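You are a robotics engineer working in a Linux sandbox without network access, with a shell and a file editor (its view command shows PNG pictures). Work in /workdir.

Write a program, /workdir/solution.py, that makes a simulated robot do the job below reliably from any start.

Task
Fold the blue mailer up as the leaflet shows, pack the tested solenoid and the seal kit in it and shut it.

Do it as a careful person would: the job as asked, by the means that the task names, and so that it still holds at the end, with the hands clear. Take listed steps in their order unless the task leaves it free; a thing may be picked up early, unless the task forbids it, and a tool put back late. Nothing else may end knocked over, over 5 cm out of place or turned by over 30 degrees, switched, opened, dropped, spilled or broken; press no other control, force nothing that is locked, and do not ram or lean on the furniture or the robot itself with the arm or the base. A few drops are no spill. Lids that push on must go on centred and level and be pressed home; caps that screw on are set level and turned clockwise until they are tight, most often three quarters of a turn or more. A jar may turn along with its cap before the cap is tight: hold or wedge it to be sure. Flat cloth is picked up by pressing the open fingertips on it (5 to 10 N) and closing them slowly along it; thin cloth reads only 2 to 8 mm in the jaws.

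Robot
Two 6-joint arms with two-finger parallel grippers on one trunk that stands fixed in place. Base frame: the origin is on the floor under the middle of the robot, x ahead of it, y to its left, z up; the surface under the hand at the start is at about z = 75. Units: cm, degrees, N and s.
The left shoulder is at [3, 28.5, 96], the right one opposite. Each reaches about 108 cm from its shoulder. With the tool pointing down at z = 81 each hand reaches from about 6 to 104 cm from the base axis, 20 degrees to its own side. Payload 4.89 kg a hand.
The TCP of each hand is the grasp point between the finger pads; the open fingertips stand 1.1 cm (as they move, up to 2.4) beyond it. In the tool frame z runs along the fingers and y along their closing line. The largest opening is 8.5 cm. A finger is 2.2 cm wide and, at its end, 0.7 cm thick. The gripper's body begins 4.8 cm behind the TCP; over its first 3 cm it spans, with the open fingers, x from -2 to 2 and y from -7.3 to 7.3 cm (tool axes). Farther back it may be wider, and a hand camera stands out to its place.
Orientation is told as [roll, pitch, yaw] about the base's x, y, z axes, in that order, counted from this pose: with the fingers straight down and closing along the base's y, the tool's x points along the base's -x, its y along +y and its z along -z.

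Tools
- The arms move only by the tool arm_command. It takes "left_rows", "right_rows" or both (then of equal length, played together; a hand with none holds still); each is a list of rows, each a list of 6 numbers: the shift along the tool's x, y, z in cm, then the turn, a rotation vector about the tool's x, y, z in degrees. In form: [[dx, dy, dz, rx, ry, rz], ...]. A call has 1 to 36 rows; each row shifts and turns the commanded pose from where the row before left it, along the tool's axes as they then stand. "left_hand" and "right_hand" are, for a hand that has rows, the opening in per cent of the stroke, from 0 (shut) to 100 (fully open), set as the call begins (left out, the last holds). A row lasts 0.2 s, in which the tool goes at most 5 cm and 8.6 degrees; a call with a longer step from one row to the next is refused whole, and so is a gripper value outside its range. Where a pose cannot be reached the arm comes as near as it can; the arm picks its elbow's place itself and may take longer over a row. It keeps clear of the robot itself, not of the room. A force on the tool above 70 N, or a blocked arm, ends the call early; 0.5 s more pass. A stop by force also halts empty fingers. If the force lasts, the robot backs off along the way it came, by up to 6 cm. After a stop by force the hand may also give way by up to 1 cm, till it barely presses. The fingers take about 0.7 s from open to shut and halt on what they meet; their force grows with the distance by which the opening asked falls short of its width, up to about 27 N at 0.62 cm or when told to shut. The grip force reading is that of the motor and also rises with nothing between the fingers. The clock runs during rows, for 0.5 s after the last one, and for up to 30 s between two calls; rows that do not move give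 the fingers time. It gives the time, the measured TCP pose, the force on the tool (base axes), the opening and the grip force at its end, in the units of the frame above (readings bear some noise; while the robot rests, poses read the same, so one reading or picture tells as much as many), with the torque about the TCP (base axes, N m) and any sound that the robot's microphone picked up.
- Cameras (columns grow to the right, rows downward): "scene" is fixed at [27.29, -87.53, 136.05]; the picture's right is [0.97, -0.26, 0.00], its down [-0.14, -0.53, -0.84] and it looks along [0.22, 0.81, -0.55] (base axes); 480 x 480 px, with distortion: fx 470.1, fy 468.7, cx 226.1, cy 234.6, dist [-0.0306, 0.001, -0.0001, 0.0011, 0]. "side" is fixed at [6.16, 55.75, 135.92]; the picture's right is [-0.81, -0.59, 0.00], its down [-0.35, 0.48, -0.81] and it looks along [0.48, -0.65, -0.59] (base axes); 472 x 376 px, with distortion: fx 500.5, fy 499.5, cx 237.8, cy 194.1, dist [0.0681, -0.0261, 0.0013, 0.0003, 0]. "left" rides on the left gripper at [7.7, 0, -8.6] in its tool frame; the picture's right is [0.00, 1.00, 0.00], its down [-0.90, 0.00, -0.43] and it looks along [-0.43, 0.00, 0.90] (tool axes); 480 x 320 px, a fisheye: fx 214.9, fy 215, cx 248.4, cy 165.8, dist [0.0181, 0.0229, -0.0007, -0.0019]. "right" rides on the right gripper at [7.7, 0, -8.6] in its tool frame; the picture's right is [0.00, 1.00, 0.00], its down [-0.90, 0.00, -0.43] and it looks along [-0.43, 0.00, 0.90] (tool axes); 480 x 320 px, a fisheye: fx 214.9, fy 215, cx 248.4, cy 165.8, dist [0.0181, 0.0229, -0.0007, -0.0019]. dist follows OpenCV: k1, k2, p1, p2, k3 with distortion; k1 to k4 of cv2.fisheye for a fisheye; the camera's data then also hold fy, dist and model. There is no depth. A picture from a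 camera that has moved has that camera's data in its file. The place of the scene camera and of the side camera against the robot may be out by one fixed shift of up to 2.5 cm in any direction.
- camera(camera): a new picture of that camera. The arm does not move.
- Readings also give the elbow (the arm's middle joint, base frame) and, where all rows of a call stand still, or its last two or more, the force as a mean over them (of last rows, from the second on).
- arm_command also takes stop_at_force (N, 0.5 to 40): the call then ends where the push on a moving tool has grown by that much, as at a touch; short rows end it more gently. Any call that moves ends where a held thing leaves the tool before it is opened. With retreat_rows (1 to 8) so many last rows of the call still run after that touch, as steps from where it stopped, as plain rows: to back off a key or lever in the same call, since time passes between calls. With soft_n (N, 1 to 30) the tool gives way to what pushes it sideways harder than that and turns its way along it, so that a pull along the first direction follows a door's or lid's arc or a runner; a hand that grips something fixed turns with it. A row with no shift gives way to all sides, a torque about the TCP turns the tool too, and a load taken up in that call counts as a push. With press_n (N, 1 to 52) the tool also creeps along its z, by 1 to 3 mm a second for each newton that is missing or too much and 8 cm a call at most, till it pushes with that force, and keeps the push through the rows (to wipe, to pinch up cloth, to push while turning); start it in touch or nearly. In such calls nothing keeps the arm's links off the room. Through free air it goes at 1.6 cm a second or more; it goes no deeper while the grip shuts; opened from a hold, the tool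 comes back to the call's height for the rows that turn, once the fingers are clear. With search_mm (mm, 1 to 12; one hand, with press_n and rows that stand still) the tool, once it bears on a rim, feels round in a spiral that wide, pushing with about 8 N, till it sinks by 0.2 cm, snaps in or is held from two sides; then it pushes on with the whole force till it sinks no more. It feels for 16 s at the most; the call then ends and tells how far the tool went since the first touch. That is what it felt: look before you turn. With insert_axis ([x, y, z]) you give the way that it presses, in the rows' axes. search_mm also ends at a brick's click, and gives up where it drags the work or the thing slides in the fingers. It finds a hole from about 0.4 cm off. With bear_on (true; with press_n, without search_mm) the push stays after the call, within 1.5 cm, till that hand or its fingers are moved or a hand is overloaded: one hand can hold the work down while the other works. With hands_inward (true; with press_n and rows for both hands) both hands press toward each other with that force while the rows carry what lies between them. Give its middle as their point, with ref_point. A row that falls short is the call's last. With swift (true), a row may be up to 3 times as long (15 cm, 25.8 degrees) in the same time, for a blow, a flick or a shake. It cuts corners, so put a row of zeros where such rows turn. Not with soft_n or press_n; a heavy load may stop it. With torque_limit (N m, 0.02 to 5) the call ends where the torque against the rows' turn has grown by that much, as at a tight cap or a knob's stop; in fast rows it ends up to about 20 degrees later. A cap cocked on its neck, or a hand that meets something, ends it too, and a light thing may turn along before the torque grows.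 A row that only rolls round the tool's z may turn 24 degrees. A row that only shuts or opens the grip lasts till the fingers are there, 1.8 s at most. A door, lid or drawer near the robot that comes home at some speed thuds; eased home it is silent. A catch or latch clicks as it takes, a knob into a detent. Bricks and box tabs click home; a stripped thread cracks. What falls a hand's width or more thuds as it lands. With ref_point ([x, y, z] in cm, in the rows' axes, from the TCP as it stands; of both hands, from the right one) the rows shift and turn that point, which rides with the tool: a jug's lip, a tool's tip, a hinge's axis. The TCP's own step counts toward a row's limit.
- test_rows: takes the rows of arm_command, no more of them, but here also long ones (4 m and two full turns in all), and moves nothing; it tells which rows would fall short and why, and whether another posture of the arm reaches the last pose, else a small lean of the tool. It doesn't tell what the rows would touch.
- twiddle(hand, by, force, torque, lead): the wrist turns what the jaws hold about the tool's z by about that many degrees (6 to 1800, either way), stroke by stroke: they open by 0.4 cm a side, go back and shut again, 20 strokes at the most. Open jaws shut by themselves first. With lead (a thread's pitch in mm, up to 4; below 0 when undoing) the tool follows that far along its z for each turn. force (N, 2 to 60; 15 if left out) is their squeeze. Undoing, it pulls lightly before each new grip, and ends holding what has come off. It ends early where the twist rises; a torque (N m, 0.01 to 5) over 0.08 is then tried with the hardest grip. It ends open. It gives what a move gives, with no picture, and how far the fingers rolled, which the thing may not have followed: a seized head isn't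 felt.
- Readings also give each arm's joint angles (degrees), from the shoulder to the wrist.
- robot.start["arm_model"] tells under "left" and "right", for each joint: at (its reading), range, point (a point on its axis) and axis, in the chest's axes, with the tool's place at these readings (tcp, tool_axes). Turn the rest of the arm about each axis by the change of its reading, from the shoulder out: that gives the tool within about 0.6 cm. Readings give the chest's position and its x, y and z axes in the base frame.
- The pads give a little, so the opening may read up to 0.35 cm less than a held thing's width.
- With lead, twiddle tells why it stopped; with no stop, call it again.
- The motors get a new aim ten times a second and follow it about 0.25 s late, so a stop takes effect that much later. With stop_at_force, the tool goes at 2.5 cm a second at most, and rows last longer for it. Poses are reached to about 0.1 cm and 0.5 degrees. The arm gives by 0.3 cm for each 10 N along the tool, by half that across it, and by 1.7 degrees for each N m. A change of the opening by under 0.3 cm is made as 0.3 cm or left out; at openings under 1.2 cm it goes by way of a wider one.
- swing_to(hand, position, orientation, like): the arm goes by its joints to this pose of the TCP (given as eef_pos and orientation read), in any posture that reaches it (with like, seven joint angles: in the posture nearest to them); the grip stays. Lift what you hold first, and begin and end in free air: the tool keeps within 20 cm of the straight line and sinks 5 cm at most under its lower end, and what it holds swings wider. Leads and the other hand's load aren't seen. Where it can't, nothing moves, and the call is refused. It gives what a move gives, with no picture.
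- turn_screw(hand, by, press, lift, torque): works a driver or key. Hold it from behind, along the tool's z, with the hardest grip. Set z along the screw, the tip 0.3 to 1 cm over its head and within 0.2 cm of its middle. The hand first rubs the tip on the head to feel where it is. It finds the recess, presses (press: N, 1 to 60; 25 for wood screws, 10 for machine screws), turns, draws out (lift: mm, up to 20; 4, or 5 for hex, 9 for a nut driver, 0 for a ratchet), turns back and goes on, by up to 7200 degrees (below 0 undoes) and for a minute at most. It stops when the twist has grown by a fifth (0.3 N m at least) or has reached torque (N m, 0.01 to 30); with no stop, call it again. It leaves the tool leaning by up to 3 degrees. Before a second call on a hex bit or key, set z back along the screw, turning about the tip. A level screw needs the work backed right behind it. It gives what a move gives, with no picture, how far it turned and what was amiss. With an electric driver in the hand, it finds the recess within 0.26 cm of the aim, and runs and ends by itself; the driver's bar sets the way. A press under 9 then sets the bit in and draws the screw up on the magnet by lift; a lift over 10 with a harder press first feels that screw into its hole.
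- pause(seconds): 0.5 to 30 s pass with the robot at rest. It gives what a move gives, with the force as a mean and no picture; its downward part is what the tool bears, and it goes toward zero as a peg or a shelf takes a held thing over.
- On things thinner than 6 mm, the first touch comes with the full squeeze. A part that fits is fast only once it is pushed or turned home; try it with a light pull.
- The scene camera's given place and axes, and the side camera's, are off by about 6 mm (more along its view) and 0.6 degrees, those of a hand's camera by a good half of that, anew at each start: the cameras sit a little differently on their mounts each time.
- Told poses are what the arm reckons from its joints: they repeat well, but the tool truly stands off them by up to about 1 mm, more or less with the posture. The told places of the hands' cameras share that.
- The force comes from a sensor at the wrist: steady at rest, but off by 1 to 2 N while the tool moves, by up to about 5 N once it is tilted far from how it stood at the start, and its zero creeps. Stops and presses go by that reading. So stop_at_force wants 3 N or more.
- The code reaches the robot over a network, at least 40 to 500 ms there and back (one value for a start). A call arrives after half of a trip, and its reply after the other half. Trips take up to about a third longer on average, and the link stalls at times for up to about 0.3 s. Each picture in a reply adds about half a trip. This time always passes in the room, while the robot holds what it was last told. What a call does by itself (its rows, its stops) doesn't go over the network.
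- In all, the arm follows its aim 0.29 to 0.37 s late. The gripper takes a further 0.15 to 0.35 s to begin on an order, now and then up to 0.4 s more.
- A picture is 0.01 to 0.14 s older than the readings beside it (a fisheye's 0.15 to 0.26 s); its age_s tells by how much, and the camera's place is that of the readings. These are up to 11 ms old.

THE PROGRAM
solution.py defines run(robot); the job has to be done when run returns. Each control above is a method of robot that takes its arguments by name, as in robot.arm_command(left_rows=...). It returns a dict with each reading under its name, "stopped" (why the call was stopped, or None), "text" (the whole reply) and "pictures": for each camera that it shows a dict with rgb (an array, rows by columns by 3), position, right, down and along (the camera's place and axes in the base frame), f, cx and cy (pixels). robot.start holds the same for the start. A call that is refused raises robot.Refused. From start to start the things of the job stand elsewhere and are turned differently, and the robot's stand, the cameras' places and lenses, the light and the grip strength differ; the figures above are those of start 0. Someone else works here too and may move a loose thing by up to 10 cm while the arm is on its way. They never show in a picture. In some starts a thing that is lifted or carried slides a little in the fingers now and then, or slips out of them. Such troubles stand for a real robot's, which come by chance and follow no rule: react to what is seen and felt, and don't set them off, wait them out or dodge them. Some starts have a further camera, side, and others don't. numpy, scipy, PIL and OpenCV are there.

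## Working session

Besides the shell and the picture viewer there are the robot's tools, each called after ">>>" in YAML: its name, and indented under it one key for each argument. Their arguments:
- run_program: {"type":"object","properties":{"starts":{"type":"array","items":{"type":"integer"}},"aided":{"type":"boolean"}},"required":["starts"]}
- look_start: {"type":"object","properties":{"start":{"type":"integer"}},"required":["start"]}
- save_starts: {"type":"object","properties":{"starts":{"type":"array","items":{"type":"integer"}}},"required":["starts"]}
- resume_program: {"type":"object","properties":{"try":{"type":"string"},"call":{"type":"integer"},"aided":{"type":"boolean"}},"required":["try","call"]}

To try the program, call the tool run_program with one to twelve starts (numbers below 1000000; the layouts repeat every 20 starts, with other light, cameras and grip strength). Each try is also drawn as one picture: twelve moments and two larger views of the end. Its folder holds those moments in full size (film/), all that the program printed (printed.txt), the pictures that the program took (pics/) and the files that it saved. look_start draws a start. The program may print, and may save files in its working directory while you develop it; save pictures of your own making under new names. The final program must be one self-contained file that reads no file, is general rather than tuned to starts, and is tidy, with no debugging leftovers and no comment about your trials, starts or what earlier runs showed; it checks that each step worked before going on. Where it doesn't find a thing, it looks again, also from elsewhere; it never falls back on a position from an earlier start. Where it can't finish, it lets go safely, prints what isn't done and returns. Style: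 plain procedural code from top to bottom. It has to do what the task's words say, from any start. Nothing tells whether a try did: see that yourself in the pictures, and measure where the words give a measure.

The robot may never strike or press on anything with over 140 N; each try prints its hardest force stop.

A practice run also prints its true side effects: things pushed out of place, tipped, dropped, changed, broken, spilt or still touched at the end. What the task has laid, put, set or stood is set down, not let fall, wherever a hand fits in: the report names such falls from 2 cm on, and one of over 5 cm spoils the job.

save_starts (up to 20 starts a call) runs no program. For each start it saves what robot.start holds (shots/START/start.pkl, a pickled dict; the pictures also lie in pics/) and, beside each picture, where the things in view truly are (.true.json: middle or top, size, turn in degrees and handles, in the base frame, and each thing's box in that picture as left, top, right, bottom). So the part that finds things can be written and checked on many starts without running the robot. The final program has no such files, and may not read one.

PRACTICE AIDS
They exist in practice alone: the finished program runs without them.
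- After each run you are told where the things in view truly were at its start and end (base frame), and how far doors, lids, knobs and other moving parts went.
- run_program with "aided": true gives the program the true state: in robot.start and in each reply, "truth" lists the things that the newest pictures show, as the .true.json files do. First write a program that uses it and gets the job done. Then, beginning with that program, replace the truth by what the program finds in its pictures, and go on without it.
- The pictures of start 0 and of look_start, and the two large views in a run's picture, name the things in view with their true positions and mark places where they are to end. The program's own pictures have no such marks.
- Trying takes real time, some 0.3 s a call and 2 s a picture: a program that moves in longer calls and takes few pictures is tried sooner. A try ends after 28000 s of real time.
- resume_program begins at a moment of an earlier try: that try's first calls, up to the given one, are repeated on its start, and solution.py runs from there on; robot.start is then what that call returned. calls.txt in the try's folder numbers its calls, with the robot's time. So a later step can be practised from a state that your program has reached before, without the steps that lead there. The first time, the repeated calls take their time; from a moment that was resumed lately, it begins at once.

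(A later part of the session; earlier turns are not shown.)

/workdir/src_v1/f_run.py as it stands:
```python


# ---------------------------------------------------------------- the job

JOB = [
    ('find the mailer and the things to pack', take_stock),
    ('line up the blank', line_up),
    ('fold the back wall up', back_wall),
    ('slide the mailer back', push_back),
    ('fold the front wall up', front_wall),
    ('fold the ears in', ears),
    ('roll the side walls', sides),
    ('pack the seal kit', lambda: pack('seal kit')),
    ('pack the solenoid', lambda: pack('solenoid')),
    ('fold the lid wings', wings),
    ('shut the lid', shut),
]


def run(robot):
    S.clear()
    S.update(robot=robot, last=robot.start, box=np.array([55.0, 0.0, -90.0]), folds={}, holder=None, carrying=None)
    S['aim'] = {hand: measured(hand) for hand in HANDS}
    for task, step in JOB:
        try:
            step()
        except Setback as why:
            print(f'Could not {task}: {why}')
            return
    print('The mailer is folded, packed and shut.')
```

```bash
cd /workdir; cat src/c_motion.py src/d_table.py
```

```text
# ---------------------------------------------------------------- moving the hands

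def axes(camera, to_u=0.0, to_v=0.0):
    """Tool axes with the fingers down, the camera on that side and the wrist leaning over by these angles."""
    R = np.column_stack([camera, np.cross(-Z, camera), -Z])
    up = unit([np.tan(np.radians(to_u)), np.tan(np.radians(to_v)), 1.0])
    return R if up[2] > 0.999999 else rot(np.cross(Z, up), np.degrees(np.arccos(up[2]))) @ R


def reach(width):
    """How far the fingertips stand beyond the TCP at this opening."""
    return np.sqrt(5.7 ** 2 - (width / 2 - 0.53) ** 2) - 3.27


def at(point, R, off=TIP, place=None):
    """The pose that puts the tool's point `off` at a point of the mailer frame (or of the frame at `place`)."""
    place = S['box'] if place is None else place
    return to_base(place, np.asarray(point, float) - R @ np.asarray(off, float)), rot(Z, place[2]) @ R


def measured(hand):
    turn = Rotation.from_euler('xyz', S['last'][hand + '_orientation'], degrees=True).as_matrix()
    return np.array(S['last'][hand + '_eef_pos'], float), turn @ DOWN


def where(hand, off=TIP):
    p, R = measured(hand)
    return to_local(S['box'], p + R @ np.asarray(off, float))


def force(hand):
    return np.array(S['last'][hand + '_wrist_force']) @ rot(Z, S['box'][2])


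def opening(hand):
    return S['last'][hand + '_grip_width']


def turn_between(R0, R1):
    return Rotation.from_matrix(R0.T @ R1).as_rotvec(degrees=True)


def send(poses, widths, options):
    """One call that takes the hands through these poses, a row each. Gives the reason why it stopped, if any."""
    for hand, path in poses.items():
        pairs = zip([S['aim'][hand]] + path, path)
        options = {**options, hand + '_rows': [[float(x) for x in (*(R0.T @ (p1 - p0)), *turn_between(R0, R1))]
                                               for (p0, R0), (p1, R1) in pairs]}
        if hand in widths:
            options[hand + '_hand'] = float(np.clip(100 * widths[hand] / OPEN, 0, 100))
    S['last'], S['pics'] = S['robot'].arm_command(**options), None
    S['clicks'] += (S['last'].get('heard') or '').count('click')
    why = S['last']['stopped'] or ''
    for hand, path in poses.items():
        (p, R), (q, Q) = path[-1], measured(hand)
        load = np.array(S['last'][hand + '_wrist_force'])
        push = np.linalg.norm(load)
        if 'press_n' in options and not why:
            S['aim'][hand] = (q - Q @ (load @ Q * [0.015, 0.015, 0.03]), Q)
        elif why or push < 2 and len(path) > 1 and path[-1] is path[-2]:
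            S['aim'][hand] = (q, Q)
        else:
            S['aim'][hand] = (p, R)
        short = np.linalg.norm(q - p) > 1 + 0.04 * push or np.linalg.norm(turn_between(R, Q)) > 3.5 + 0.25 * push
        if short and not why and 'press_n' not in options and np.abs(options[hand + '_rows']).max() > 0.01:
            S['aim'][hand] = (q, Q)
            raise Setback(f'the {hand} hand could not get where it was sent')
    return why


def move(paths, step=4.0, turn=8.0, rest=1, widths=None, **options):
    """Take the hands through their poses together. True if a touch (stop_at_force) ended the move."""
    poses = {hand: [S['aim'][hand]] for hand in paths}
    for goals in zip(*paths.values()):
        legs = [(poses[hand][-1], goal) for hand, goal in zip(paths, goals)]
        count = int(max(max(np.linalg.norm(b[0] - a[0]) / step, np.linalg.norm(turn_between(a[1], b[1])) / turn)
                        for a, b in legs) + 0.999) or 1
        for hand, ((p0, R0), (p1, R1)) in zip(paths, legs):
            twist = turn_between(R0, R1)
            poses[hand] += [(p0 + (p1 - p0) * t, R0 @ Rotation.from_rotvec(twist * t, degrees=True).as_matrix())
                            for t in np.arange(1, count + 1) / count]
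    poses = {hand: path[1:] + [path[-1]] * rest for hand, path in poses.items()}
    while next(iter(poses.values())):
        why = send({hand: path[:36] for hand, path in poses.items()}, widths or {}, options)
        if 'left the tool' in why and not S.get('carrying'):
            row = re.search(r'row (\d+)', why)
            left_over = {hand: path[min(int(row.group(1)) if row else 36, len(path)) - 1:] for hand, path in poses.items()}
            return move(left_over, step, turn, 0, widths, **options)
        if 'changed by as' in why:
            return True
        if why:
            raise Setback(why)
        poses = {hand: path[36:] for hand, path in poses.items()}
    return False


def go(hand, point, R, off=TIP, width=None, place=None, **options):
    return move({hand: [at(point, R, off, place)]}, widths=None if width is None else {hand: width}, **options)


def travel(hand, point, R, off=TIP, width=None, place=None):
    """Go to a pose by way of the air straight above it."""
    p, R = at(point, R, off, place)
    start, held = S['aim'][hand]
    height = max(p[2], start[2])
    move({hand: [(np.array([*start[:2], height]), held), (np.array([*p[:2], height]), R), (p, R)]}, rest=2,
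         widths=None if width is None else {hand: width})


def shift(hand, by, **options):
    p, R = S['aim'][hand]
    return move({hand: [(p + rot(Z, S['box'][2]) @ np.asarray(by, float), R)]}, **options)


def grip(hand, width):
    shift(hand, [0, 0, 0], rest=3, widths={hand: width})
    return opening(hand)


def press(hand, direction, push, by=(0, 0, 0), rest=8, **options):
    """Push along this direction with this force, while the hand shifts `by`."""
    axis = S['aim'][hand][1].T @ rot(Z, S['box'][2]) @ direction
    shift(hand, by, step=0.12, rest=rest, press_n=push, insert_axis=[float(x) for x in axis], **options)


def feel(hand, by):
    """Creep this far, or till the hand touches something."""
    return shift(hand, by, step=0.1, rest=0, stop_at_force=4)


def approach(hand, point, R, off=TIP, place=None):
    """Go to a pose that should be in free air, and stop if it is not."""
    if go(hand, point, R, off, place=place, step=0.5, stop_at_force=9):
        raise Setback(f'something is in the way of the {hand} hand')


def rise(hand, height):
    """Lift the TCP to this height over the table: straight up, unless the arm is at full stretch."""
    p, R = S['aim'][hand]
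    arm = p[:2] - ARM_BASE[hand]
    spot = ARM_BASE[hand] + arm * min(1, (92 - height / 4) / np.linalg.norm(arm))
    move({hand: [(np.array([*spot, max(p[2], TABLE + height)]), R)]})
    S['aim'][hand] = measured(hand)


def bear(hand, push):
    """Come down on the card and keep pressing on it."""
    if not shift(hand, -1.6 * Z, step=0.15, rest=0, stop_at_force=5):
        raise Setback(f'the {hand} hand found nothing to bear on')
    press(hand, -Z, push, bear_on=True)


def hold(hand, point, R, width, push):
    """Pin a flat part of the card to the table with the fingertips."""
    down = np.sign(np.round(R.T @ -Z, 3))
    off = np.array([0, 0, reach(width)])
    lowest = off + [1.1 * down[0], (width / 2 + 0.43) * down[1], 0]
    travel(hand, [*point, 6], R, off, width)
    approach(hand, [*point, 1.0 + (R @ (off - lowest))[2]], R, off)
    bear(hand, push)


def let_go(hand):
    shift(hand, 2 * Z, step=0.4)
    rise(hand, 12)


# ---------------------------------------------------------------- looking

def snap(hand):
    return develop(hand, S['robot'].camera(camera=hand)['pictures'][hand])


def view_from(x, y, apart=19, height=33, pitch=5, yaw=0):
    """Pictures of both hand cameras, with the hands side by side over this spot."""
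    def pose(hand):
        s = SIDE[hand]
        return np.array([x, y - s * apart, TABLE + height]), rot(Z, s * yaw) @ rot(V, pitch) @ DOWN

    move({hand: [pose(hand)] for hand in HANDS}, rest=2, widths={hand: OPEN for hand in HANDS})
    return [snap(hand) for hand in HANDS]


def lift_hands():
    for hand in HANDS:
        if measured(hand)[0][2] < TABLE + 30:
            rise(hand, 30)


def survey():
    lift_hands()
    return view_from(62, 0, pitch=-3) + view_from(52, 0, pitch=25)


def look(*creases, expect=None):
    """Find the mailer again and measure these creases, which should be near `expect`. Gives their smallest angle."""
    folds = {**S['folds'], **dict.fromkeys(creases if expect else [], expect)}
    loose = list(dict.fromkeys([*creases, *(['back'] if folds['back'] > 20 else [])]))
    pics = S['pics']
    if not pics:
        lift_hands()
        pics = view_from(np.clip(S['box'][0] + 5, 48, 64), np.clip(S['box'][1], -10, 10))
    place, seen, fit = find_mailer(pics, folds, S['box'], loose)
    if fit < 0.8:
        pics = pics + survey()
        place, seen, fit = find_mailer(pics, folds, S['box'], loose)
    if fit < 0.7:
        raise Setback('the mailer does not look as it should')
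    S.update(box=place, folds=seen, pics=pics)
    return min((seen[name] for name in creases), default=None)


# ---------------------------------------------------------------- the table and the things on it

CELL = 0.5
CELLS = grid(14, 96, -64, 64, CELL)
MIDDLE = np.array([0, 8.4, 0])
CORNER = np.array([15.32, 6.3])
STAND = 16.0
LIKE = 0.76
LOW, HIGH = 2.0, 9.8


def covered(places, rims, margin):
    """The cells of the table within `margin` of these outlines, laid at any of these places."""
    mask = np.zeros(CELLS.shape[:2], np.uint8)
    for place in places:
        for rim in rims:
            cv2.fillPoly(mask, [np.round((to_base(place, rim)[:, :2] - CELLS[0, 0]) / CELL).astype(np.int32)[:, ::-1].copy()], 1)
    return clearance(mask == 0) <= margin


def clearance(free):
    return CELL * cv2.distanceTransform(free.astype(np.uint8), cv2.DIST_L2, 5)


def oblong(u0, u1, v0, v1):
    return np.array([(u0, v0, 0), (u1, v0, 0), (u1, v1, 0), (u0, v1, 0)], float)


def footprint(name, margin):
    half = THINGS[name]['length'] / 2, THINGS[name]['width'] / 2
    return covered([S[name]], [oblong(-half[0], half[0], -half[1], half[1])], margin)


def lay_out(pics):
    """Map the bare table, and choose where the mailer lies for its back wall, its front wall and all the rest."""
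    x, y = CELLS[..., 0], CELLS[..., 1]
    views = [from_above(pic, CELLS, 0) for pic in pics]
    floor = sum(shown & (tone[..., 0] - tone[..., 2] > 0.25) for tone, shown in views) / np.maximum(sum(s for _, s in views), 1)
    drop = np.convolve(floor[:, abs(y[0] - S['box'][1] + 5) < 20].mean(1), [-1] * 5 + [1] * 5, 'same')
    edge = S['edge'] = x[np.argmax(drop * (x[:, 0] < S['box'][0])), 0] - 1.5 * CELL

    def plain(tone):
        return (np.ptp(tone, axis=2) < 0.28) & (greenness(tone) < 0.08) & (abs(tone.mean(2)) < 0.85)

    votes = sum(shown * (plain(tone) - 0.4) for tone, shown in views)
    bare = cv2.medianBlur((votes > 0).astype(np.uint8), 3) > 0
    bare |= covered([S['box']], card(FLAT), 1.5)
    for name in THINGS:
        bare |= footprint(name, 2.0)
    S['bare'] = bare & (x > edge)

    blocked = y[0, bare[(x[:, 0] > edge + 2) & (x[:, 0] < edge + 26)].mean(0) < 0.88]
    middle = (blocked[blocked < S['box'][1]].max(initial=-50) + blocked[blocked > S['box'][1]].min(initial=50)) / 2
    middle = float(np.clip(middle, -7, 8))
    S['spots'] = dict(back=np.array([edge + 9, middle, -90]),
                      front=np.array([max(50, edge + 16), middle, -90]),
                      work=np.array([max(50, edge + 8), middle, -90]))


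def leftmost_corner(yaw):
    """The inner corner of the blank that lies farthest to the robot's left, as the signs of its u and v."""
    return max(((1, 1), (1, -1), (-1, 1), (-1, -1)), key=lambda signs: (rot(Z, yaw)[:2, :2] @ (CORNER * signs))[1])


def route():
    """Places of the flat blank on its way to where the back wall is folded.

    It turns as near to the robot as keeps it off the stand, and its weight and the fingers on the table.
    """
    def turning(yaw):
        corner = rot(Z, yaw)[:2, :2] @ (CORNER * leftmost_corner(yaw))
        x = S['edge'] + max(abs(corner[0]) + 2.4, 13 - (rot(Z, yaw) @ MIDDLE)[0])
        return np.array([max(x, goal[0], STAND + 1.8 - (outline @ rot(Z, yaw)[0]).min()), goal[1], yaw])

    outline = np.vstack(card(FLAT))
    start, goal = S['box'], S['spots']['back']
    turn = wrap(goal[2] - start[2])
    turns = [turning(start[2] + by) for by in span(0, turn, 3)]
    return [*np.linspace(start, turns[0], 20), *turns]


def needed_room():
    """The cells that the mailer and the hands will sweep."""
    back, front, work = (S['spots'][k] for k in ('back', 'front', 'work'))
    return (covered(route(), card(FLAT) + [oblong(-18, 18, -9, 9)], 1.5)
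            | covered(np.linspace(back, front, 8), card({**FLAT, 'back': 90}) + [oblong(-24, 24, -16, 9)], 1.0)
            | covered([work], [oblong(-38, 38, -7, 5), oblong(-21, 21, -10, 13)], 0.5))


def survey_sides():
    return view_from(56, 0, apart=32, height=28, pitch=12)


def seek(name):
    """Look the whole table over for a thing."""
    for views in (survey, survey_sides):
        score, place = find_thing(views(), name)
        if score > LIKE:
            S[name] = place
            return
    raise Setback(f'the {name} is nowhere to be seen')


def thing_grip(name):
    """The tool's axes for a thing that lies along v, and the lowest point of its fingertips."""
    return axes(-V, 0, -10), np.array([1.1, 0, reach(THINGS[name]['width'])])


def grip_yaw(hand, name):
    """The turn of the hand for taking a thing: its camera toward the robot, unless that cramps the arm or meets the lid."""
    def merit(turn):
        u, v, _ = to_local(S['box'], to_base([*S[name][:2], turn], [-11, 0, 0]))
        room = np.hypot(max(abs(u) - 13.5, 0), max(abs(v) - 6, 0)) if S['folds']['back'] > 45 else 9
        wrist = np.linalg.norm(to_base([*S[name][:2], turn], [-4.3, 0, 0])[:2] - ARM_BASE[hand])
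        return min(room, 7) + min(wrist, 31) - abs(turn - 20 * SIDE[hand]) / 100 - 9 * (abs(turn) > 160)

    return max((wrap(S[name][2]), wrap(S[name][2] + 180)), key=merit) - 90


def hover(hand, name, place):
    """Bring the open hand over a thing; where it has far to turn, it goes by way of its home turn."""
    R, off = thing_grip(name)
    height = max(where(hand, off)[2], 10)
    if abs(wrap(place[2] + 90) - heading(-measured(hand)[1][:, 0])) > 150:
        go(hand, [0, -0.9, height], R, off, OPEN, [*place[:2], -90])
    go(hand, [0, -0.9, height], R, off, OPEN, place)
    approach(hand, [0, -0.9, 10], R, off, place)


def pick(name):
    """Take a thing across its width and lift it a little. Gives the hand that holds it."""
    width = THINGS[name]['width']
    R, off = thing_grip(name)
    hand = None
    for _ in range(5):
        nearer = 'left' if S[name][1] > S['spots']['work'][1] else 'right'
        if hand not in (None, nearer):
            lift_hands()
            view_from(55, S['spots']['work'][1])
        elif hand and S['folds']['back'] > 45:
            rise(hand, 30)
        hand = nearer
        yaw = grip_yaw(hand, name)
        hover(hand, name, [*S[name][:2], yaw])
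        score, seen = find_thing([snap(hand)], name, S[name], (12, 12))
        if score < LIKE - 0.1:
            seek(name)
            continue
        moved = np.linalg.norm((seen - S[name])[:2]) > 1.2 or abs(wrap(seen[2] - S[name][2], 180)) > 10
        S[name] = seen
        if not moved:
            break
    else:
        raise Setback(f'the {name} could not be made out')
    place = [*seen[:2], yaw + wrap(seen[2] - 90 - yaw, 180)]
    go(hand, [0, -0.9, 6], R, off, min(OPEN, width + 3.2), place)
    approach(hand, [0, -0.9, 0.25], R, off, place)
    grip(hand, 0)
    if not holds(hand, name):
        raise Setback(f'the {name} is not between the fingers')
    S['carrying'] = (hand, name)
    shift(hand, (LOW - 0.25) * Z, step=0.6, rest=0)
    return hand


def holds(hand, name):
    return abs(opening(hand) - THINGS[name]['width'] + 0.1) < 0.5


def carry(hand, name, goal, height, yaw=None):
    """Take the held thing to a spot of the table, turning it to lie along `yaw`; it goes high only over clutter."""
    start, R = measured(hand)
    off = thing_grip(name)[1]
    line = np.round((np.linspace(start[:2], goal[:2], 30) - CELLS[0, 0]) / CELL).astype(int)
    free = S['bare'] & ~np.any([footprint(other, 0) for other in THINGS if other != name], 0)
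    room = map_coordinates(clearance(free | (CELLS[..., 0] < S['edge'] + 1)), line.T, order=0)
    height = max(height, HIGH if room.min() < min(4.5, room[0] - 0.5, room[-1] - 0.5) else 0)
    shift(hand, max(height - where(hand, off)[2], 0) * Z, step=1.5, rest=0)
    place = [*goal[:2], heading(-R[:, 0]) - 90 if yaw is None else yaw]
    go(hand, [0, -0.9, height], thing_grip(name)[0], off, place=place, step=2, turn=6)
    if not holds(hand, name):
        raise Setback(f'the {name} has slipped')


def set_down(hand, name, floor):
    """Lower what the hand holds till it rests at this height, and let it go."""
    _, off = thing_grip(name)
    drop = where(hand, off)[2] - floor
    touched = shift(hand, -(drop - 1.2) * Z, step=0.4, rest=0, stop_at_force=6) or feel(hand, -1.8 * Z)
    if not touched or where(hand, off)[2] > floor + 4:
        raise Setback(f'the {name} did not come to rest')
    note_place(hand, name)
    grip(hand, THINGS[name]['width'] + 0.8)
    shift(hand, 3 * Z, step=0.5, rest=0)
    rise(hand, 14)


def note_place(hand, name):
    """Note that a thing is no longer carried and lies about where the hand is."""
    p, R = measured(hand)
    S[name] = np.array([*p[:2], heading(R[:, 0])])
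    S['carrying'] = None


def make_room():
    """Move the things to pack out of the way of the work, if they lie in it."""
    room = needed_room()
    for name in THINGS:
        if not (footprint(name, 0.3) & room).any():
            continue
        others = np.any([footprint(other, 3) for other in THINGS if other != name], 0)
        spare = np.minimum(clearance(S['bare'] & ~others) - 1.0, clearance(~room))
        own_side = (CELLS[..., 1] - S['spots']['work'][1]) * (S[name][1] - S['spots']['work'][1]) > 0
        merit = np.minimum(spare, 7) - 0.03 * np.linalg.norm(CELLS - S[name][:2], axis=2)
        cramped = np.any([np.linalg.norm(CELLS - base, axis=2) < 36 for base in ARM_BASE.values()], 0)
        merit[~own_side | cramped | (CELLS[..., 0] > 82)] = -np.inf
        best = np.unravel_index(np.argmax(merit), merit.shape)
        if spare[best] < 3:
            raise Setback(f'there is no room to put the {name} aside')
        if np.linalg.norm(CELLS[best] - S[name][:2]) > 2:
            hand = pick(name)
            carry(hand, name, CELLS[best], LOW, -90)
            set_down(hand, name, 0)
            rise(hand, 30)


def take_stock():
    """Find the flat blank and the two things, and plan the use of the table."""
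    pics = survey()
    place, _, fit = find_mailer(pics, FLAT)
    if fit < 0.8:
        pics += survey_sides()
        place, _, fit = find_mailer(pics, FLAT)
    if fit < 0.7:
        raise Setback('the flat mailer is nowhere to be seen')
    x, y, _ = to_base(place, MIDDLE)
    pics += view_from(np.clip(x, 45, 68), y, apart=15, height=24, pitch=0, yaw=85)
    if np.linalg.norm((find_mailer(pics[-2:], FLAT, place)[0] - place)[:2]) > 2:
        raise Setback('the mailer was moved')
    pics, S['box'] = calibrate(pics, place)
    for name in THINGS:
        score, S[name] = find_thing(pics, name)
        if score < LIKE:
            seek(name)
    lay_out(pics)
```

```bash
cd /workdir; cat src/e_fold.py src/f_run.py
```

```text
# ---------------------------------------------------------------- sliding the blank

def slide(corners, places):
    """Set a fingertip of each hand in one of the blank's inner corners and take the blank through these places."""
    def pose(hand, gap, height, place=None):
        return at([*(CORNER + gap) * corners[hand], height], axes(camera[hand]), place=place)

    halfway = rot(Z, (places[0][2] + places[-1][2]) / 2)
    camera = {hand: max((U, -U), key=lambda side: halfway @ side @ [-1, -0.4 * SIDE[hand], 0]) for hand in HANDS}
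    move({hand: [pose(hand, 0.75, 10)] for hand in HANDS}, widths={hand: 0 for hand in HANDS})
    floor = {}
    for hand in HANDS:
        if move({hand: [pose(hand, 0.75, 0.7)]}, step=0.5, stop_at_force=9):
            raise Setback('something lies beside the mailer')
        floor[hand] = where(hand)[2] + 0.05 if feel(hand, -1.1 * Z) else 0.0
        if floor[hand] > 0.24:
            raise Setback('a finger came down on the mailer')
    paths = {hand: [pose(hand, 0.75, floor[hand])] + [pose(hand, 0, floor[hand], place) for place in [S['box'], *places]]
             for hand in HANDS}
    if move(paths, step=0.8, turn=3, rest=2, stop_at_force=28):
        raise Setback('the mailer is caught on something')
    S['box'] = np.array([*places[-1][:2], wrap(places[-1][2])])
    move({hand: [pose(hand, 0.5, floor[hand] + 0.1), pose(hand, 0.5, 10)] for hand in HANDS})


def lies_at(spot, within=1.0):
    return np.linalg.norm((S['box'] - spot)[:2]) < within and abs(wrap(S['box'][2] - spot[2])) < 2.5 * within


def line_up():
    """Slide and turn the flat blank till its lid points away from the robot, a quarter turn at most in a stroke."""
    for _ in range(5):
        look()
        make_room()
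        look()
        if lies_at(S['spots']['back']):
            return
        places = route()
        first = places[0][2] + np.clip(places[-1][2] - places[0][2], -4, 4)
        su, sv = leftmost_corner(first)
        stroke = [place for place in places if abs(wrap(place[2] + heading(CORNER * (su, sv)) - 90)) < 73]
        slide({'left': (su, sv), 'right': (-su, -sv)}, stroke)
    raise Setback('the blank would not go into place')


# ---------------------------------------------------------------- back and front wall

def behind(hinge, out, angle, radius, R, up=Z):
    """Pose of the shut fingertips against the outer face of a panel that stands at this angle."""
    normal = R.T @ swing(np.zeros(3), out, angle + 90, 1, up=up)
    return at(swing(hinge, out, angle, radius, -(0.15 + 1.1 * abs(normal[0]) + 0.43 * abs(normal[1])), up), R)


def find_edge(hand, edge, out):
    """Set the fingertips on the table beside a cut edge of the flat card, and creep up to it."""
    R, spot = axes(-V), edge + 1.7 * out
    go(hand, spot + 10 * Z, R, width=0)
    approach(hand, spot + 0.7 * Z, R)
    floor = where(hand)[2] + 0.05 if feel(hand, -1.1 * Z) else 0.0
    if floor > 0.26:
        raise Setback('the finger came down on the card')
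    go(hand, spot + floor * Z, R, rest=2)
    if not feel(hand, -2.2 * out):
        raise Setback('the edge of the card was not found')


def pry(hand, hinge, out, length, top, push):
    """Raise a flat panel: a corner of the fingertips presses on its cut edge and goes round its crease."""
    off = np.array([1.1 * (out @ V), 0, 2.4])
    find_edge(hand, np.array([*hinge, 0]) + out * (length + 0.2), out)
    hinge = where(hand, off) - out * length
    for _ in range(7):
        if force(hand) @ out > push - 4:
            break
        shift(hand, -0.2 * out, step=0.1, rest=2)
    for _ in range(12):
        arm = where(hand, off) - hinge
        angle = np.degrees(np.arctan2(arm[2], arm @ out))
        radial = swing(np.zeros(3), out, angle + 5, 1)
        if angle > top - 4 or force(hand) @ radial < 3:
            break
        press(hand, -radial, push, swing(np.zeros(3), out, angle + 95, 0.175 * length), rest=0)
    shift(hand, out + 0.5 * Z, step=0.3, rest=0)
    rise(hand, 10)
    if angle < top - 12:
        raise Setback('the finger slipped off the edge of the card')


def overfold(hand, hinge, out, finger):
    """Push a wall far over, so that it springs back to upright."""
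    move({hand: [finger(a) for a in span(60, 142)]}, step=1)
    aim = 142
    for _ in range(6):
        arm = where(hand) - hinge
        angle = np.degrees(np.arctan2(arm[2] - 0.4, arm @ out))
        if angle > 161 or np.linalg.norm(force(hand)) > 44:
            break
        by = np.clip(164 - angle, 3, 9)
        aim += by
        if aim < 160:
            move({hand: [finger(aim)]}, step=0.3)
        else:
            shift(hand, -0.09 * by * Z, step=0.3)
    move({hand: [finger(a) for a in span(150, 75)]}, step=1)


def hold_side(hand):
    s = SIDE[hand]
    hold(hand, (18 * s, 0), axes(s * U, 15 * s, 0), OPEN, 25)


def carry_lid_over(hand):
    """Take the tuck flap, raising it first if it lies flat, and swing it over with the lid and the back wall."""
    s, other = SIDE[hand], OTHER[hand]
    hinge = np.array([0, 5.65, 0.15])
    back, flap = max(S['folds']['back'], 0), S['folds']['flap']
    if back + flap < 28:
        hold(other, (-s, -1), axes(-V, 0, -10), OPEN, 32)
        pry(hand, (1.5 * s, 23.11), V, 5.84, 60, 17)
        flap = 32
    else:
        hold_side(other)

    def on_flap(back, slope, radius):
        return at(swing(swing(hinge, V, back, 17.46), V, slope, radius), R)

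    R = axes(s * U, 0, 10)
    middle = swing(swing(hinge, V, back, 17.46), V, back + flap, 3.2)
    travel(hand, middle + 4.5 * Z, R, width=6.5)
    approach(hand, middle - 0.2 * Z, R)
    move({hand: [on_flap(back, 80, 2.3)]}, step=0.3)
    if not 0.15 < grip(hand, 0) < 0.6:
        raise Setback('the tuck flap is not between the fingers')
    move({hand: [on_flap(a, 80, 2.3) for a in span(back, 0)]}, rest=0)
    feel(hand, -2.5 * Z)
    off = R.T @ (swing(hinge, V, 0, 17.46) - where(hand, np.zeros(3)))
    if abs(where(other)[0]) < 9:
        let_go(other)
        hold_side(other)

    def carried(angle):
        lean = 90 - np.interp(angle, [0, 70, 140], [80, 100, 125])
        return at(swing(hinge, V, angle, 17.35), axes(s * U, 0, lean), off)

    move({hand: [carried(a) for a in (*span(0, 143), *span(143, 76))]})
    if opening(hand) < 0.15:
        raise Setback('the tuck flap slipped out of the fingers')
    grip(hand, 3)
    rise(hand, 28)


def back_wall():
    """Bring the back wall up by the lid, and crease it with a finger, both with the hand that is nearer."""
    hand = 'left' if S['spots']['back'][1] > 0 else 'right'
    s, hinge = SIDE[hand], np.array([0, 5.65, 0.15])

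    def finger(angle):
        return behind(hinge, V, angle, 5.6, axes(s * U, 15 * s, np.interp(angle, [70, 150], [30, 0])))

    look('back', 'flap')
    if S['folds']['back'] < 58:
        line_up()
        carry_lid_over(hand)
    else:
        hold_side(OTHER[hand])
    R = axes(s * U, 15 * s, 30)
    move({hand: [at([20 * s, 12, 25], axes(s * U)), at([19 * s, 15, 7], R), at([0, 14, 6], R), finger(60)]}, widths={hand: 0})
    overfold(hand, hinge, V, finger)
    shift(hand, 5 * V + 2 * Z, rest=0)
    shift(hand, 20 * s * U, rest=0)
    let_go(OTHER[hand])
    S['folds'].update({f'{side} back ear': -38 for side in HANDS}, flap=5)
    if look('back', expect=92) < 78:
        raise Setback('the back wall does not stay up')


def push_back():
    """Slide the mailer away from the table's edge, so that the front wall lies on the table."""
    for _ in range(3):
        if S['box'][0] > S['spots']['front'][0] - 1.5:
            return
        slide({hand: (SIDE[hand], -1) for hand in HANDS}, [S['spots']['front']])
        look()
    raise Setback('the mailer would not go into place')


def front_wall():
    """Raise the front wall by its edge, hook a finger under it and crease it."""
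    hinge = np.array([-4.5, -5.65, 0.15])

    def finger(angle):
        R = axes(-V, -22, np.interp(angle, [60, 130], [-25, -8]))
        return behind(hinge, -V, angle, np.interp(angle, [60, 140], [5.0, 5.3]), R)

    flat = look('front') < 22
    push_back()
    R = axes(-V, 20, -10)
    travel('right', [1, -5, 6] if flat else [1, -3, 12], R, width=0)
    hold('right', (1, 2.6), R, 0, 32)
    if flat:
        press('right', -Z, 32, -0.4 * V, rest=3, bear_on=True)
        pinned = where('right')
        pry('left', (-2.5, -5.65), -V, 6.45, 66, 12)
        S['box'][:2] = to_base(S['box'], where('right') - pinned)[:2]
    R = axes(-V, -22, -25)
    move({'left': [at([-4.5, v, z], R) for v, z in ((-14, 7), (-13, 1.6), (-11.8, 1.6))] + [finger(60)]},
         step=1, widths={'left': 0})
    overfold('left', hinge, -V, finger)
    shift('left', -2.5 * V, rest=0)
    rise('left', 14)
    let_go('right')
    for hand in HANDS:
        shift(hand, 16 * SIDE[hand] * U + 4 * Z, rest=0)
    S['folds'].update({f'{hand} front ear': -36 for hand in HANDS})
    if look('front', expect=90) < 70:
        raise Setback('the front wall does not stay up')


# ---------------------------------------------------------------- ears and side walls

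def release(hand):
    s = SIDE[hand]
    grip(hand, 3)
    S['holder'] = None
    shift(hand, [3.5 * s, 0, 10], rest=0)
    shift(hand, [14 * s, 0, 2])


def clasp(hand, v, z):
    """Hold the mailer by the upper edge of an upright panel, taking over from the other hand."""
    if S['holder'] == (hand, v, z):
        return
    s = SIDE[hand]
    R, spot = axes(s * U, 20 * s, 0), np.array([3.8 * s, v, z])
    rise(hand, z + 11)
    move({hand: [at(spot + [u * s, 0, 8.5], R) for u in (15, 3.1)]}, widths={hand: 5.5})
    approach(hand, spot, R)
    if not 0.15 < grip(hand, 0) < 0.6:
        raise Setback('the card is not between the fingers')
    if S['holder']:
        release(OTHER[hand])
    S['holder'] = (hand, v, z)


def hold_front(hand):
    """Hold the mailer by its front wall where the hands reach all round it; the other hand feels where its side ends."""
    s, other = SIDE[hand], OTHER[hand]
    clasp(hand, -5.65, 3.6)
    if not lies_at(S['spots']['work'], 0.8):
        S['box'] = S['spots']['work'].copy()
        go(hand, [3.8 * s, -5.65, 3.6], axes(s * U, 20 * s, 0), step=1, turn=2, rest=2)
    if S['folds'][other + ' side'] < 20:
        end = np.array([-23.33 * s, 0, 0])
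        find_edge(other, end, -s * U)
        S['box'][:2] = to_base(S['box'], (where(other) - end) * U)[:2]
        shift(other, -1.5 * s * U + Z, step=0.5, rest=0)
        rise(other, 10)


def fold_in(hand, hinge, ahead, heights, inward):
    """Sweep an ear or a wing round its upright crease till it lies flat, so that it springs back to square."""
    s = SIDE[hand]

    def finger(angle):
        height = np.interp(angle, [0, 90, 150], heights)
        R = axes(-V, s * np.interp(angle, [60, 100, 140, 172], [54, 43, 30, 20]),
                 ahead * np.interp(angle, [-10, 25, 90, 140, 172], inward))
        return behind(np.array([*hinge, height]), s * U, angle, 4.0, R, up=ahead * V)

    R, v = axes(-V, 54 * s, 0), hinge[1] - 6.1 * ahead
    move({hand: [at([22 * s, v, heights[0] + 9], R), at([12.2 * s, v, heights[0]], R)]}, widths={hand: 0})
    move({hand: [finger(a) for a in span(-10, 172, 8)]}, step=1, rest=2)
    move({hand: [finger(a) for a in span(172, 75, 8)]}, step=1)
    shift(hand, 11 * s * U + 9 * Z)


def ears():
    look()
    for hand in HANDS:
        hold_front(OTHER[hand])
        fold_in(hand, (9 * SIDE[hand], 5.68), -1, (2.4, 1.7, 1.1), (0, 8, 8, 14, 19))
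        fold_in(hand, (9 * SIDE[hand], -5.68), 1, (2.4, 1.7, 1.1), (0, 0, 0, 2, 10))
    release('left')
    S['folds']['front'] = 90
    if look(*EARS, expect=90) < 0:
        raise Setback('an ear still stands out')
    S['folds'].update(dict.fromkeys(EARS, 90))


def square_back(hand):
    """Set the back wall all but upright by a wing of the lid, and sweep that wing back a little.

    Farther back the ears would stand too high for the side walls; farther in the wing would catch them.
    """
    s = SIDE[hand]

    def on_wing(back, sweep, away=(0, 0, 0)):
        crease = np.array([8.23 * s, 5.65 + 12.35 * np.tan(np.radians(90 - back)), 12.5])
        return at(swing(crease, s * U, sweep, 3.3, up=V) + away, rot(Z, sweep * s) @ axes(s * U, 20 * s, 0))

    back = np.clip(S['folds']['back'], 62, 88.4)
    rise(hand, 20)
    move({hand: [on_wing(back, 0, [u * s, 0, 6]) for u in (12, 2.2)]}, widths={hand: 6.5})
    if move({hand: [on_wing(back, 0)]}, step=0.5, stop_at_force=9) or not 0.15 < grip(hand, 0) < 0.6:
        raise Setback("the lid's wing is not between the fingers")
    move({hand: [on_wing(88.4, 18)]}, step=0.4, turn=3, rest=2)
    S['folds']['back'] = 88.4
    grip(hand, 3.5)
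    shift(hand, [12 * s, 1.5, 3])


def raise_side(hand, hinge, width):
    """Tip the mailer to get a finger under a flat side, lift it, and bend its top and inner wall inward."""
    other, s = OTHER[hand], SIDE[hand]
    out, level = s * U, S['aim'][other]

    def tilted(angle):
        pivot, Q = to_base(S['box'], -9.33 * out), rot(rot(Z, S['box'][2]) @ (-s * V), angle)
        return pivot + Q @ (level[0] - pivot), Q @ level[1]

    def finger(wall, top, flap, lean, gap=0.0):
        knee = swing(swing(hinge, out, wall, 6.5), out, wall + top, 0.67)
        return at(swing(knee, out, wall + top + flap, 3.2, -0.15), axes(-V, lean * s, 0),
                  (0, s * (gap / 2 + 0.35), reach(gap)))

    R, pad = axes(-V, 55 * s, 0), (0, 1.05 * s, -0.2)
    go(hand, [28 * s, hinge[1], 12], R, width=0)
    approach(hand, [26.5 * s, hinge[1], 3.6], R, pad)
    move({other: [tilted(4), tilted(9)]}, step=0.6)
    go(hand, [22.1 * s, hinge[1], 3.6], R, pad, step=1)
    move({other: [tilted(4), level]}, step=0.6)
    move({hand: [at(swing(hinge, out, a, 13.3), R, pad) for a in span(16, 52)]}, step=1)

    stages = np.array([(55, 8, 8, 50), (90, 10, 8, 35), (90, 50, 8, 20), (90, 85, 8, 0)], float)
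    move({hand: [finger(*x) for i in (0, 1) for x in np.linspace(stages[i], stages[i + 1], 8)]}, step=1)
    for gap in (1.5, 3, width):
        move({hand: [finger(*stages[2], gap)]}, step=0.5, widths={hand: gap})
    move({hand: [finger(*x, width) for x in np.linspace(stages[2], stages[3], 6)[1:]]}, step=1)


def raise_side_again(hand, hinge, width, angle):
    """Straddle a side that is bent but has sprung back to this angle, and stand it up."""
    s = SIDE[hand]

    def finger(angle, radius):
        return at(swing(hinge, s * U, angle, radius, -0.22), axes(-V, (90 - angle) * s, 0), (0, s * width / 2, reach(width)))

    move({hand: [finger(angle - 10, radius) for radius in (20, 11)]}, widths={hand: width})
    move({hand: [finger(a, 5.9) for a in span(angle - 10, 90)]}, step=0.6)


def side_wall(hand):
    """Raise a side over its ears, roll its top and its inner wall down inside, and press the tabs home."""
    s, width = SIDE[hand], 4.4
    out, front = s * U, -1.6 * V
    hinge = front + 9.33 * out + 0.15 * Z
    hold_front(OTHER[hand])
    square_back(hand)
    clicks, angle = S['clicks'], S['folds'][hand + ' side']
    if angle < 35:
        raise_side(hand, hinge, width)
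    else:
        raise_side_again(hand, hinge, width, angle)
    R = axes(-V)
    move({hand: [at(front + (9.55 - width / 2) * out + z * Z, R, (0, 0, reach(width))) for z in (5.5, 3.0)]}, step=0.4)
    R = axes(-V, -6 * s, 0)
    for width in (3.4, 2.6, 2.0, 1.1):
        go(hand, front + 9.52 * out + 5.6 * Z, R, (0, -s * max(width, 1.3) / 2, reach(width) - 3.75), width, step=0.5, rest=3)
    shift(hand, -0.6 * Z, step=0.15)
    pinched = opening(hand)
    grip(hand, 3)
    rise(hand, 12)
    if not 0.6 < pinched < 1.6:
        raise Setback(f'the {hand} side wall did not close over its ears')

    R = axes(-V, 0, -15)
    go(hand, 9 * out + 11 * Z, R, width=0)
    approach(hand, 9 * out + 7.9 * Z, R)
    if not feel(hand, -1.5 * Z):
        raise Setback(f'the {hand} side wall does not stay up')
    press(hand, -Z, 32, rest=10)
    let_go(hand)
    shift(hand, 12 * out + 4 * Z)
    if S['clicks'] == clicks:
        raise Setback(f'the tabs of the {hand} side wall did not click home')


def sides():
    look(*SIDES)
    for hand in HANDS[::-1]:
        if S['folds'][hand + ' side'] < 78:
            side_wall(hand)
    if S['holder']:
        release(S['holder'][0])
    if look(*SIDES, expect=90) < 78:
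        raise Setback('a side wall does not stay up')
    S['folds'].update(dict.fromkeys(SIDES, 90))


# ---------------------------------------------------------------- packing and shutting

def packed(name):
    look()
    return find_thing(S['pics'], name, S['box'], (5, 2))[0] > LIKE - 0.21


def carry_to(hand, name, u, v, height):
    carry(hand, name, to_base(S['box'], [u, v, 0]), height, S['box'][2])


def pack(name):
    """Carry a thing round the mailer to its side, where the way in is clear of the upright lid, and set it inside."""
    if packed(name):
        return
    hand = pick(name)
    u, v, _ = where(hand)
    s = np.sign(u)
    if abs(u) < 26:
        carry(hand, name, to_base(S['box'], [27 * s, v, 0]), HIGH if abs(u) < 10 and abs(v) < 6 else LOW)
        carry_to(hand, name, 27 * s, v, LOW)
    carry_to(hand, name, 22 * s, -0.5, LOW)
    carry_to(hand, name, *THINGS[name]['slot'], HIGH)
    set_down(hand, name, 0.3)
    shift(hand, 22 * SIDE[hand] * U)
    if not packed(name):
        raise Setback(f'the {name} is not to be seen in the mailer')


def wings():
    look()
    for hand in HANDS[::-1]:
        clasp(OTHER[hand], 5.7, 21.0)
        fold_in(hand, (8.23 * SIDE[hand], 5.7), -1, (13, 13, 13), (0, 8, 12, 20, 25))
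    release('right')
    if look(*WINGS, expect=90) < 65:
        raise Setback('a wing of the lid still stands out')


def shut():
    """Crease the tuck flap, then take flap and lid between the fingers and steer the flap in behind the front wall."""
    hinge, width = np.array([0, 5.65, 6.65]), 4.5

    def knee(lid, u):
        return swing(hinge + u * U, V, 90 + lid, 10.96)

    def bent(lid, flap):
        return at(swing(knee(lid, 3.8), V, 90 + lid + flap, 3.4), rot(U, lid + flap) @ axes(U, 20, 0))

    def on_flap(lid, flap, radius, lean):
        point = swing(knee(lid, 2), V, 90 + lid + flap, radius, -0.2)
        return at(point, axes(U, 0, -lean), (0, width / 2, reach(width)))

    def on_lid(lid, lean):
        point = swing(hinge + 2 * U, V, 90 + lid, 6.85, -0.15)
        return at(point, axes(U, 0, -lean), (0, -width / 2, reach(width)))

    def through(pose, stages, **options):
        return move({'right': [pose(*x) for a, b in zip(stages, stages[1:]) for x in np.linspace(a, b, 8)]},
                    step=1, **options)

    clasp('right', 5.7, 21.0)
    R, off, rim = axes(-U, -22, 0), (-0.5, 0, reach(7)), np.array([-9.48, 0, 6.85])
    go('left', rim + [-10, 0, 8], R, off, 7)
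    approach('left', rim + 0.9 * Z, R, off)
    bear('left', 25)

    through(bent, [(0, 0), (-12, 85), (0, 42)])
    grip('right', width)
    S['holder'] = None
    shift('right', [2, -4, 5])
    go('right', [2, 7, 28], axes(U))
    through(on_flap, [(0, 20, 5.3, 0), (3, 70, 5.0, 0), (3, 112, 4.4, 0), (30, 118, 4.4, 0), (54, 120, 3.9, 10),
                      (62, 118, 3.6, 16), (70, 112, 3.2, 22)])
    through(on_lid, [(70, 22), (76, 0), (88, -15), (93, -15)])
    rise('right', 16)
    let_go('left')
    look('lid', 'flap', expect=90)
    if S['folds']['lid'] < 68 or S['folds']['flap'] < 78:
        raise Setback('the lid does not stay shut with its flap inside')


# ---------------------------------------------------------------- the job

def withdraw(hand):
    """Set down or let go what a hand has, and draw it back along its fingers."""
    S['aim'][hand] = measured(hand)
    if S['carrying'] and S['carrying'][0] == hand:
        name = S['carrying'][1]
        if holds(hand, name):
            if S['folds']['front'] > 45 and abs(where(hand)[0]) < 18:
                carry_to(hand, name, 24 * SIDE[hand], -0.5, HIGH)
            set_down(hand, name, 0)
        else:
            note_place(hand, name)
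    if S['aim'][hand][0][2] < TABLE + 31:
        if opening(hand) > 0.15:
            grip(hand, opening(hand) + 2)
        with suppress(Setback):
            shift(hand, -10 * rot(Z, -S['box'][2]) @ S['aim'][hand][1][:, 2], step=1, stop_at_force=25)
        rise(hand, 34)
    S['last'] = S['robot'].swing_to(hand=hand, position=[56, -26 * SIDE[hand], TABLE + 36], orientation=[0, 0, 0],
                                    like=S['robot'].start[hand + '_joint angles'])
    S['aim'][hand], S['pics'] = measured(hand), None


def back_off():
    """Get both hands clear, the one that holds the mailer last."""
    holder, S['holder'] = S['holder'] or ['right'], None
    for hand in (OTHER[holder[0]], holder[0]):
        try:
            withdraw(hand)
        except (Setback, S['robot'].Refused) as why:
            print(f'The {hand} hand did not come clear: {why}')


JOB = [
    ('find the mailer and the things to pack', take_stock),
    ('line up the blank', line_up),
    ('fold the back wall up', back_wall),
    ('fold the front wall up', front_wall),
    ('fold the ears in', ears),
    ('roll the side walls', sides),
    ('pack the solenoid', lambda: pack('solenoid')),
    ('pack the seal kit', lambda: pack('seal kit')),
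    ("fold the lid's wings", wings),
    ('shut the lid', shut),
]


def run(robot):
    S.clear()
    S.update(robot=robot, last=robot.start, box=np.array([55.0, 0.0, -90.0]), folds=dict(FLAT),
             pics=None, holder=None, carrying=None, clicks=0)
    S['aim'] = {hand: measured(hand) for hand in HANDS}
    for index, (task, step) in enumerate(JOB):
        for _ in range(6):
            try:
                step()
                break
            except (Setback, robot.Refused) as why:
                print(f'Setback on the way to {task}: {why}')
                back_off()
        else:
            print('Not done: ' + '; '.join(task for task, _ in JOB[index:]))
            return
    print('The mailer is folded, packed and shut.')
```

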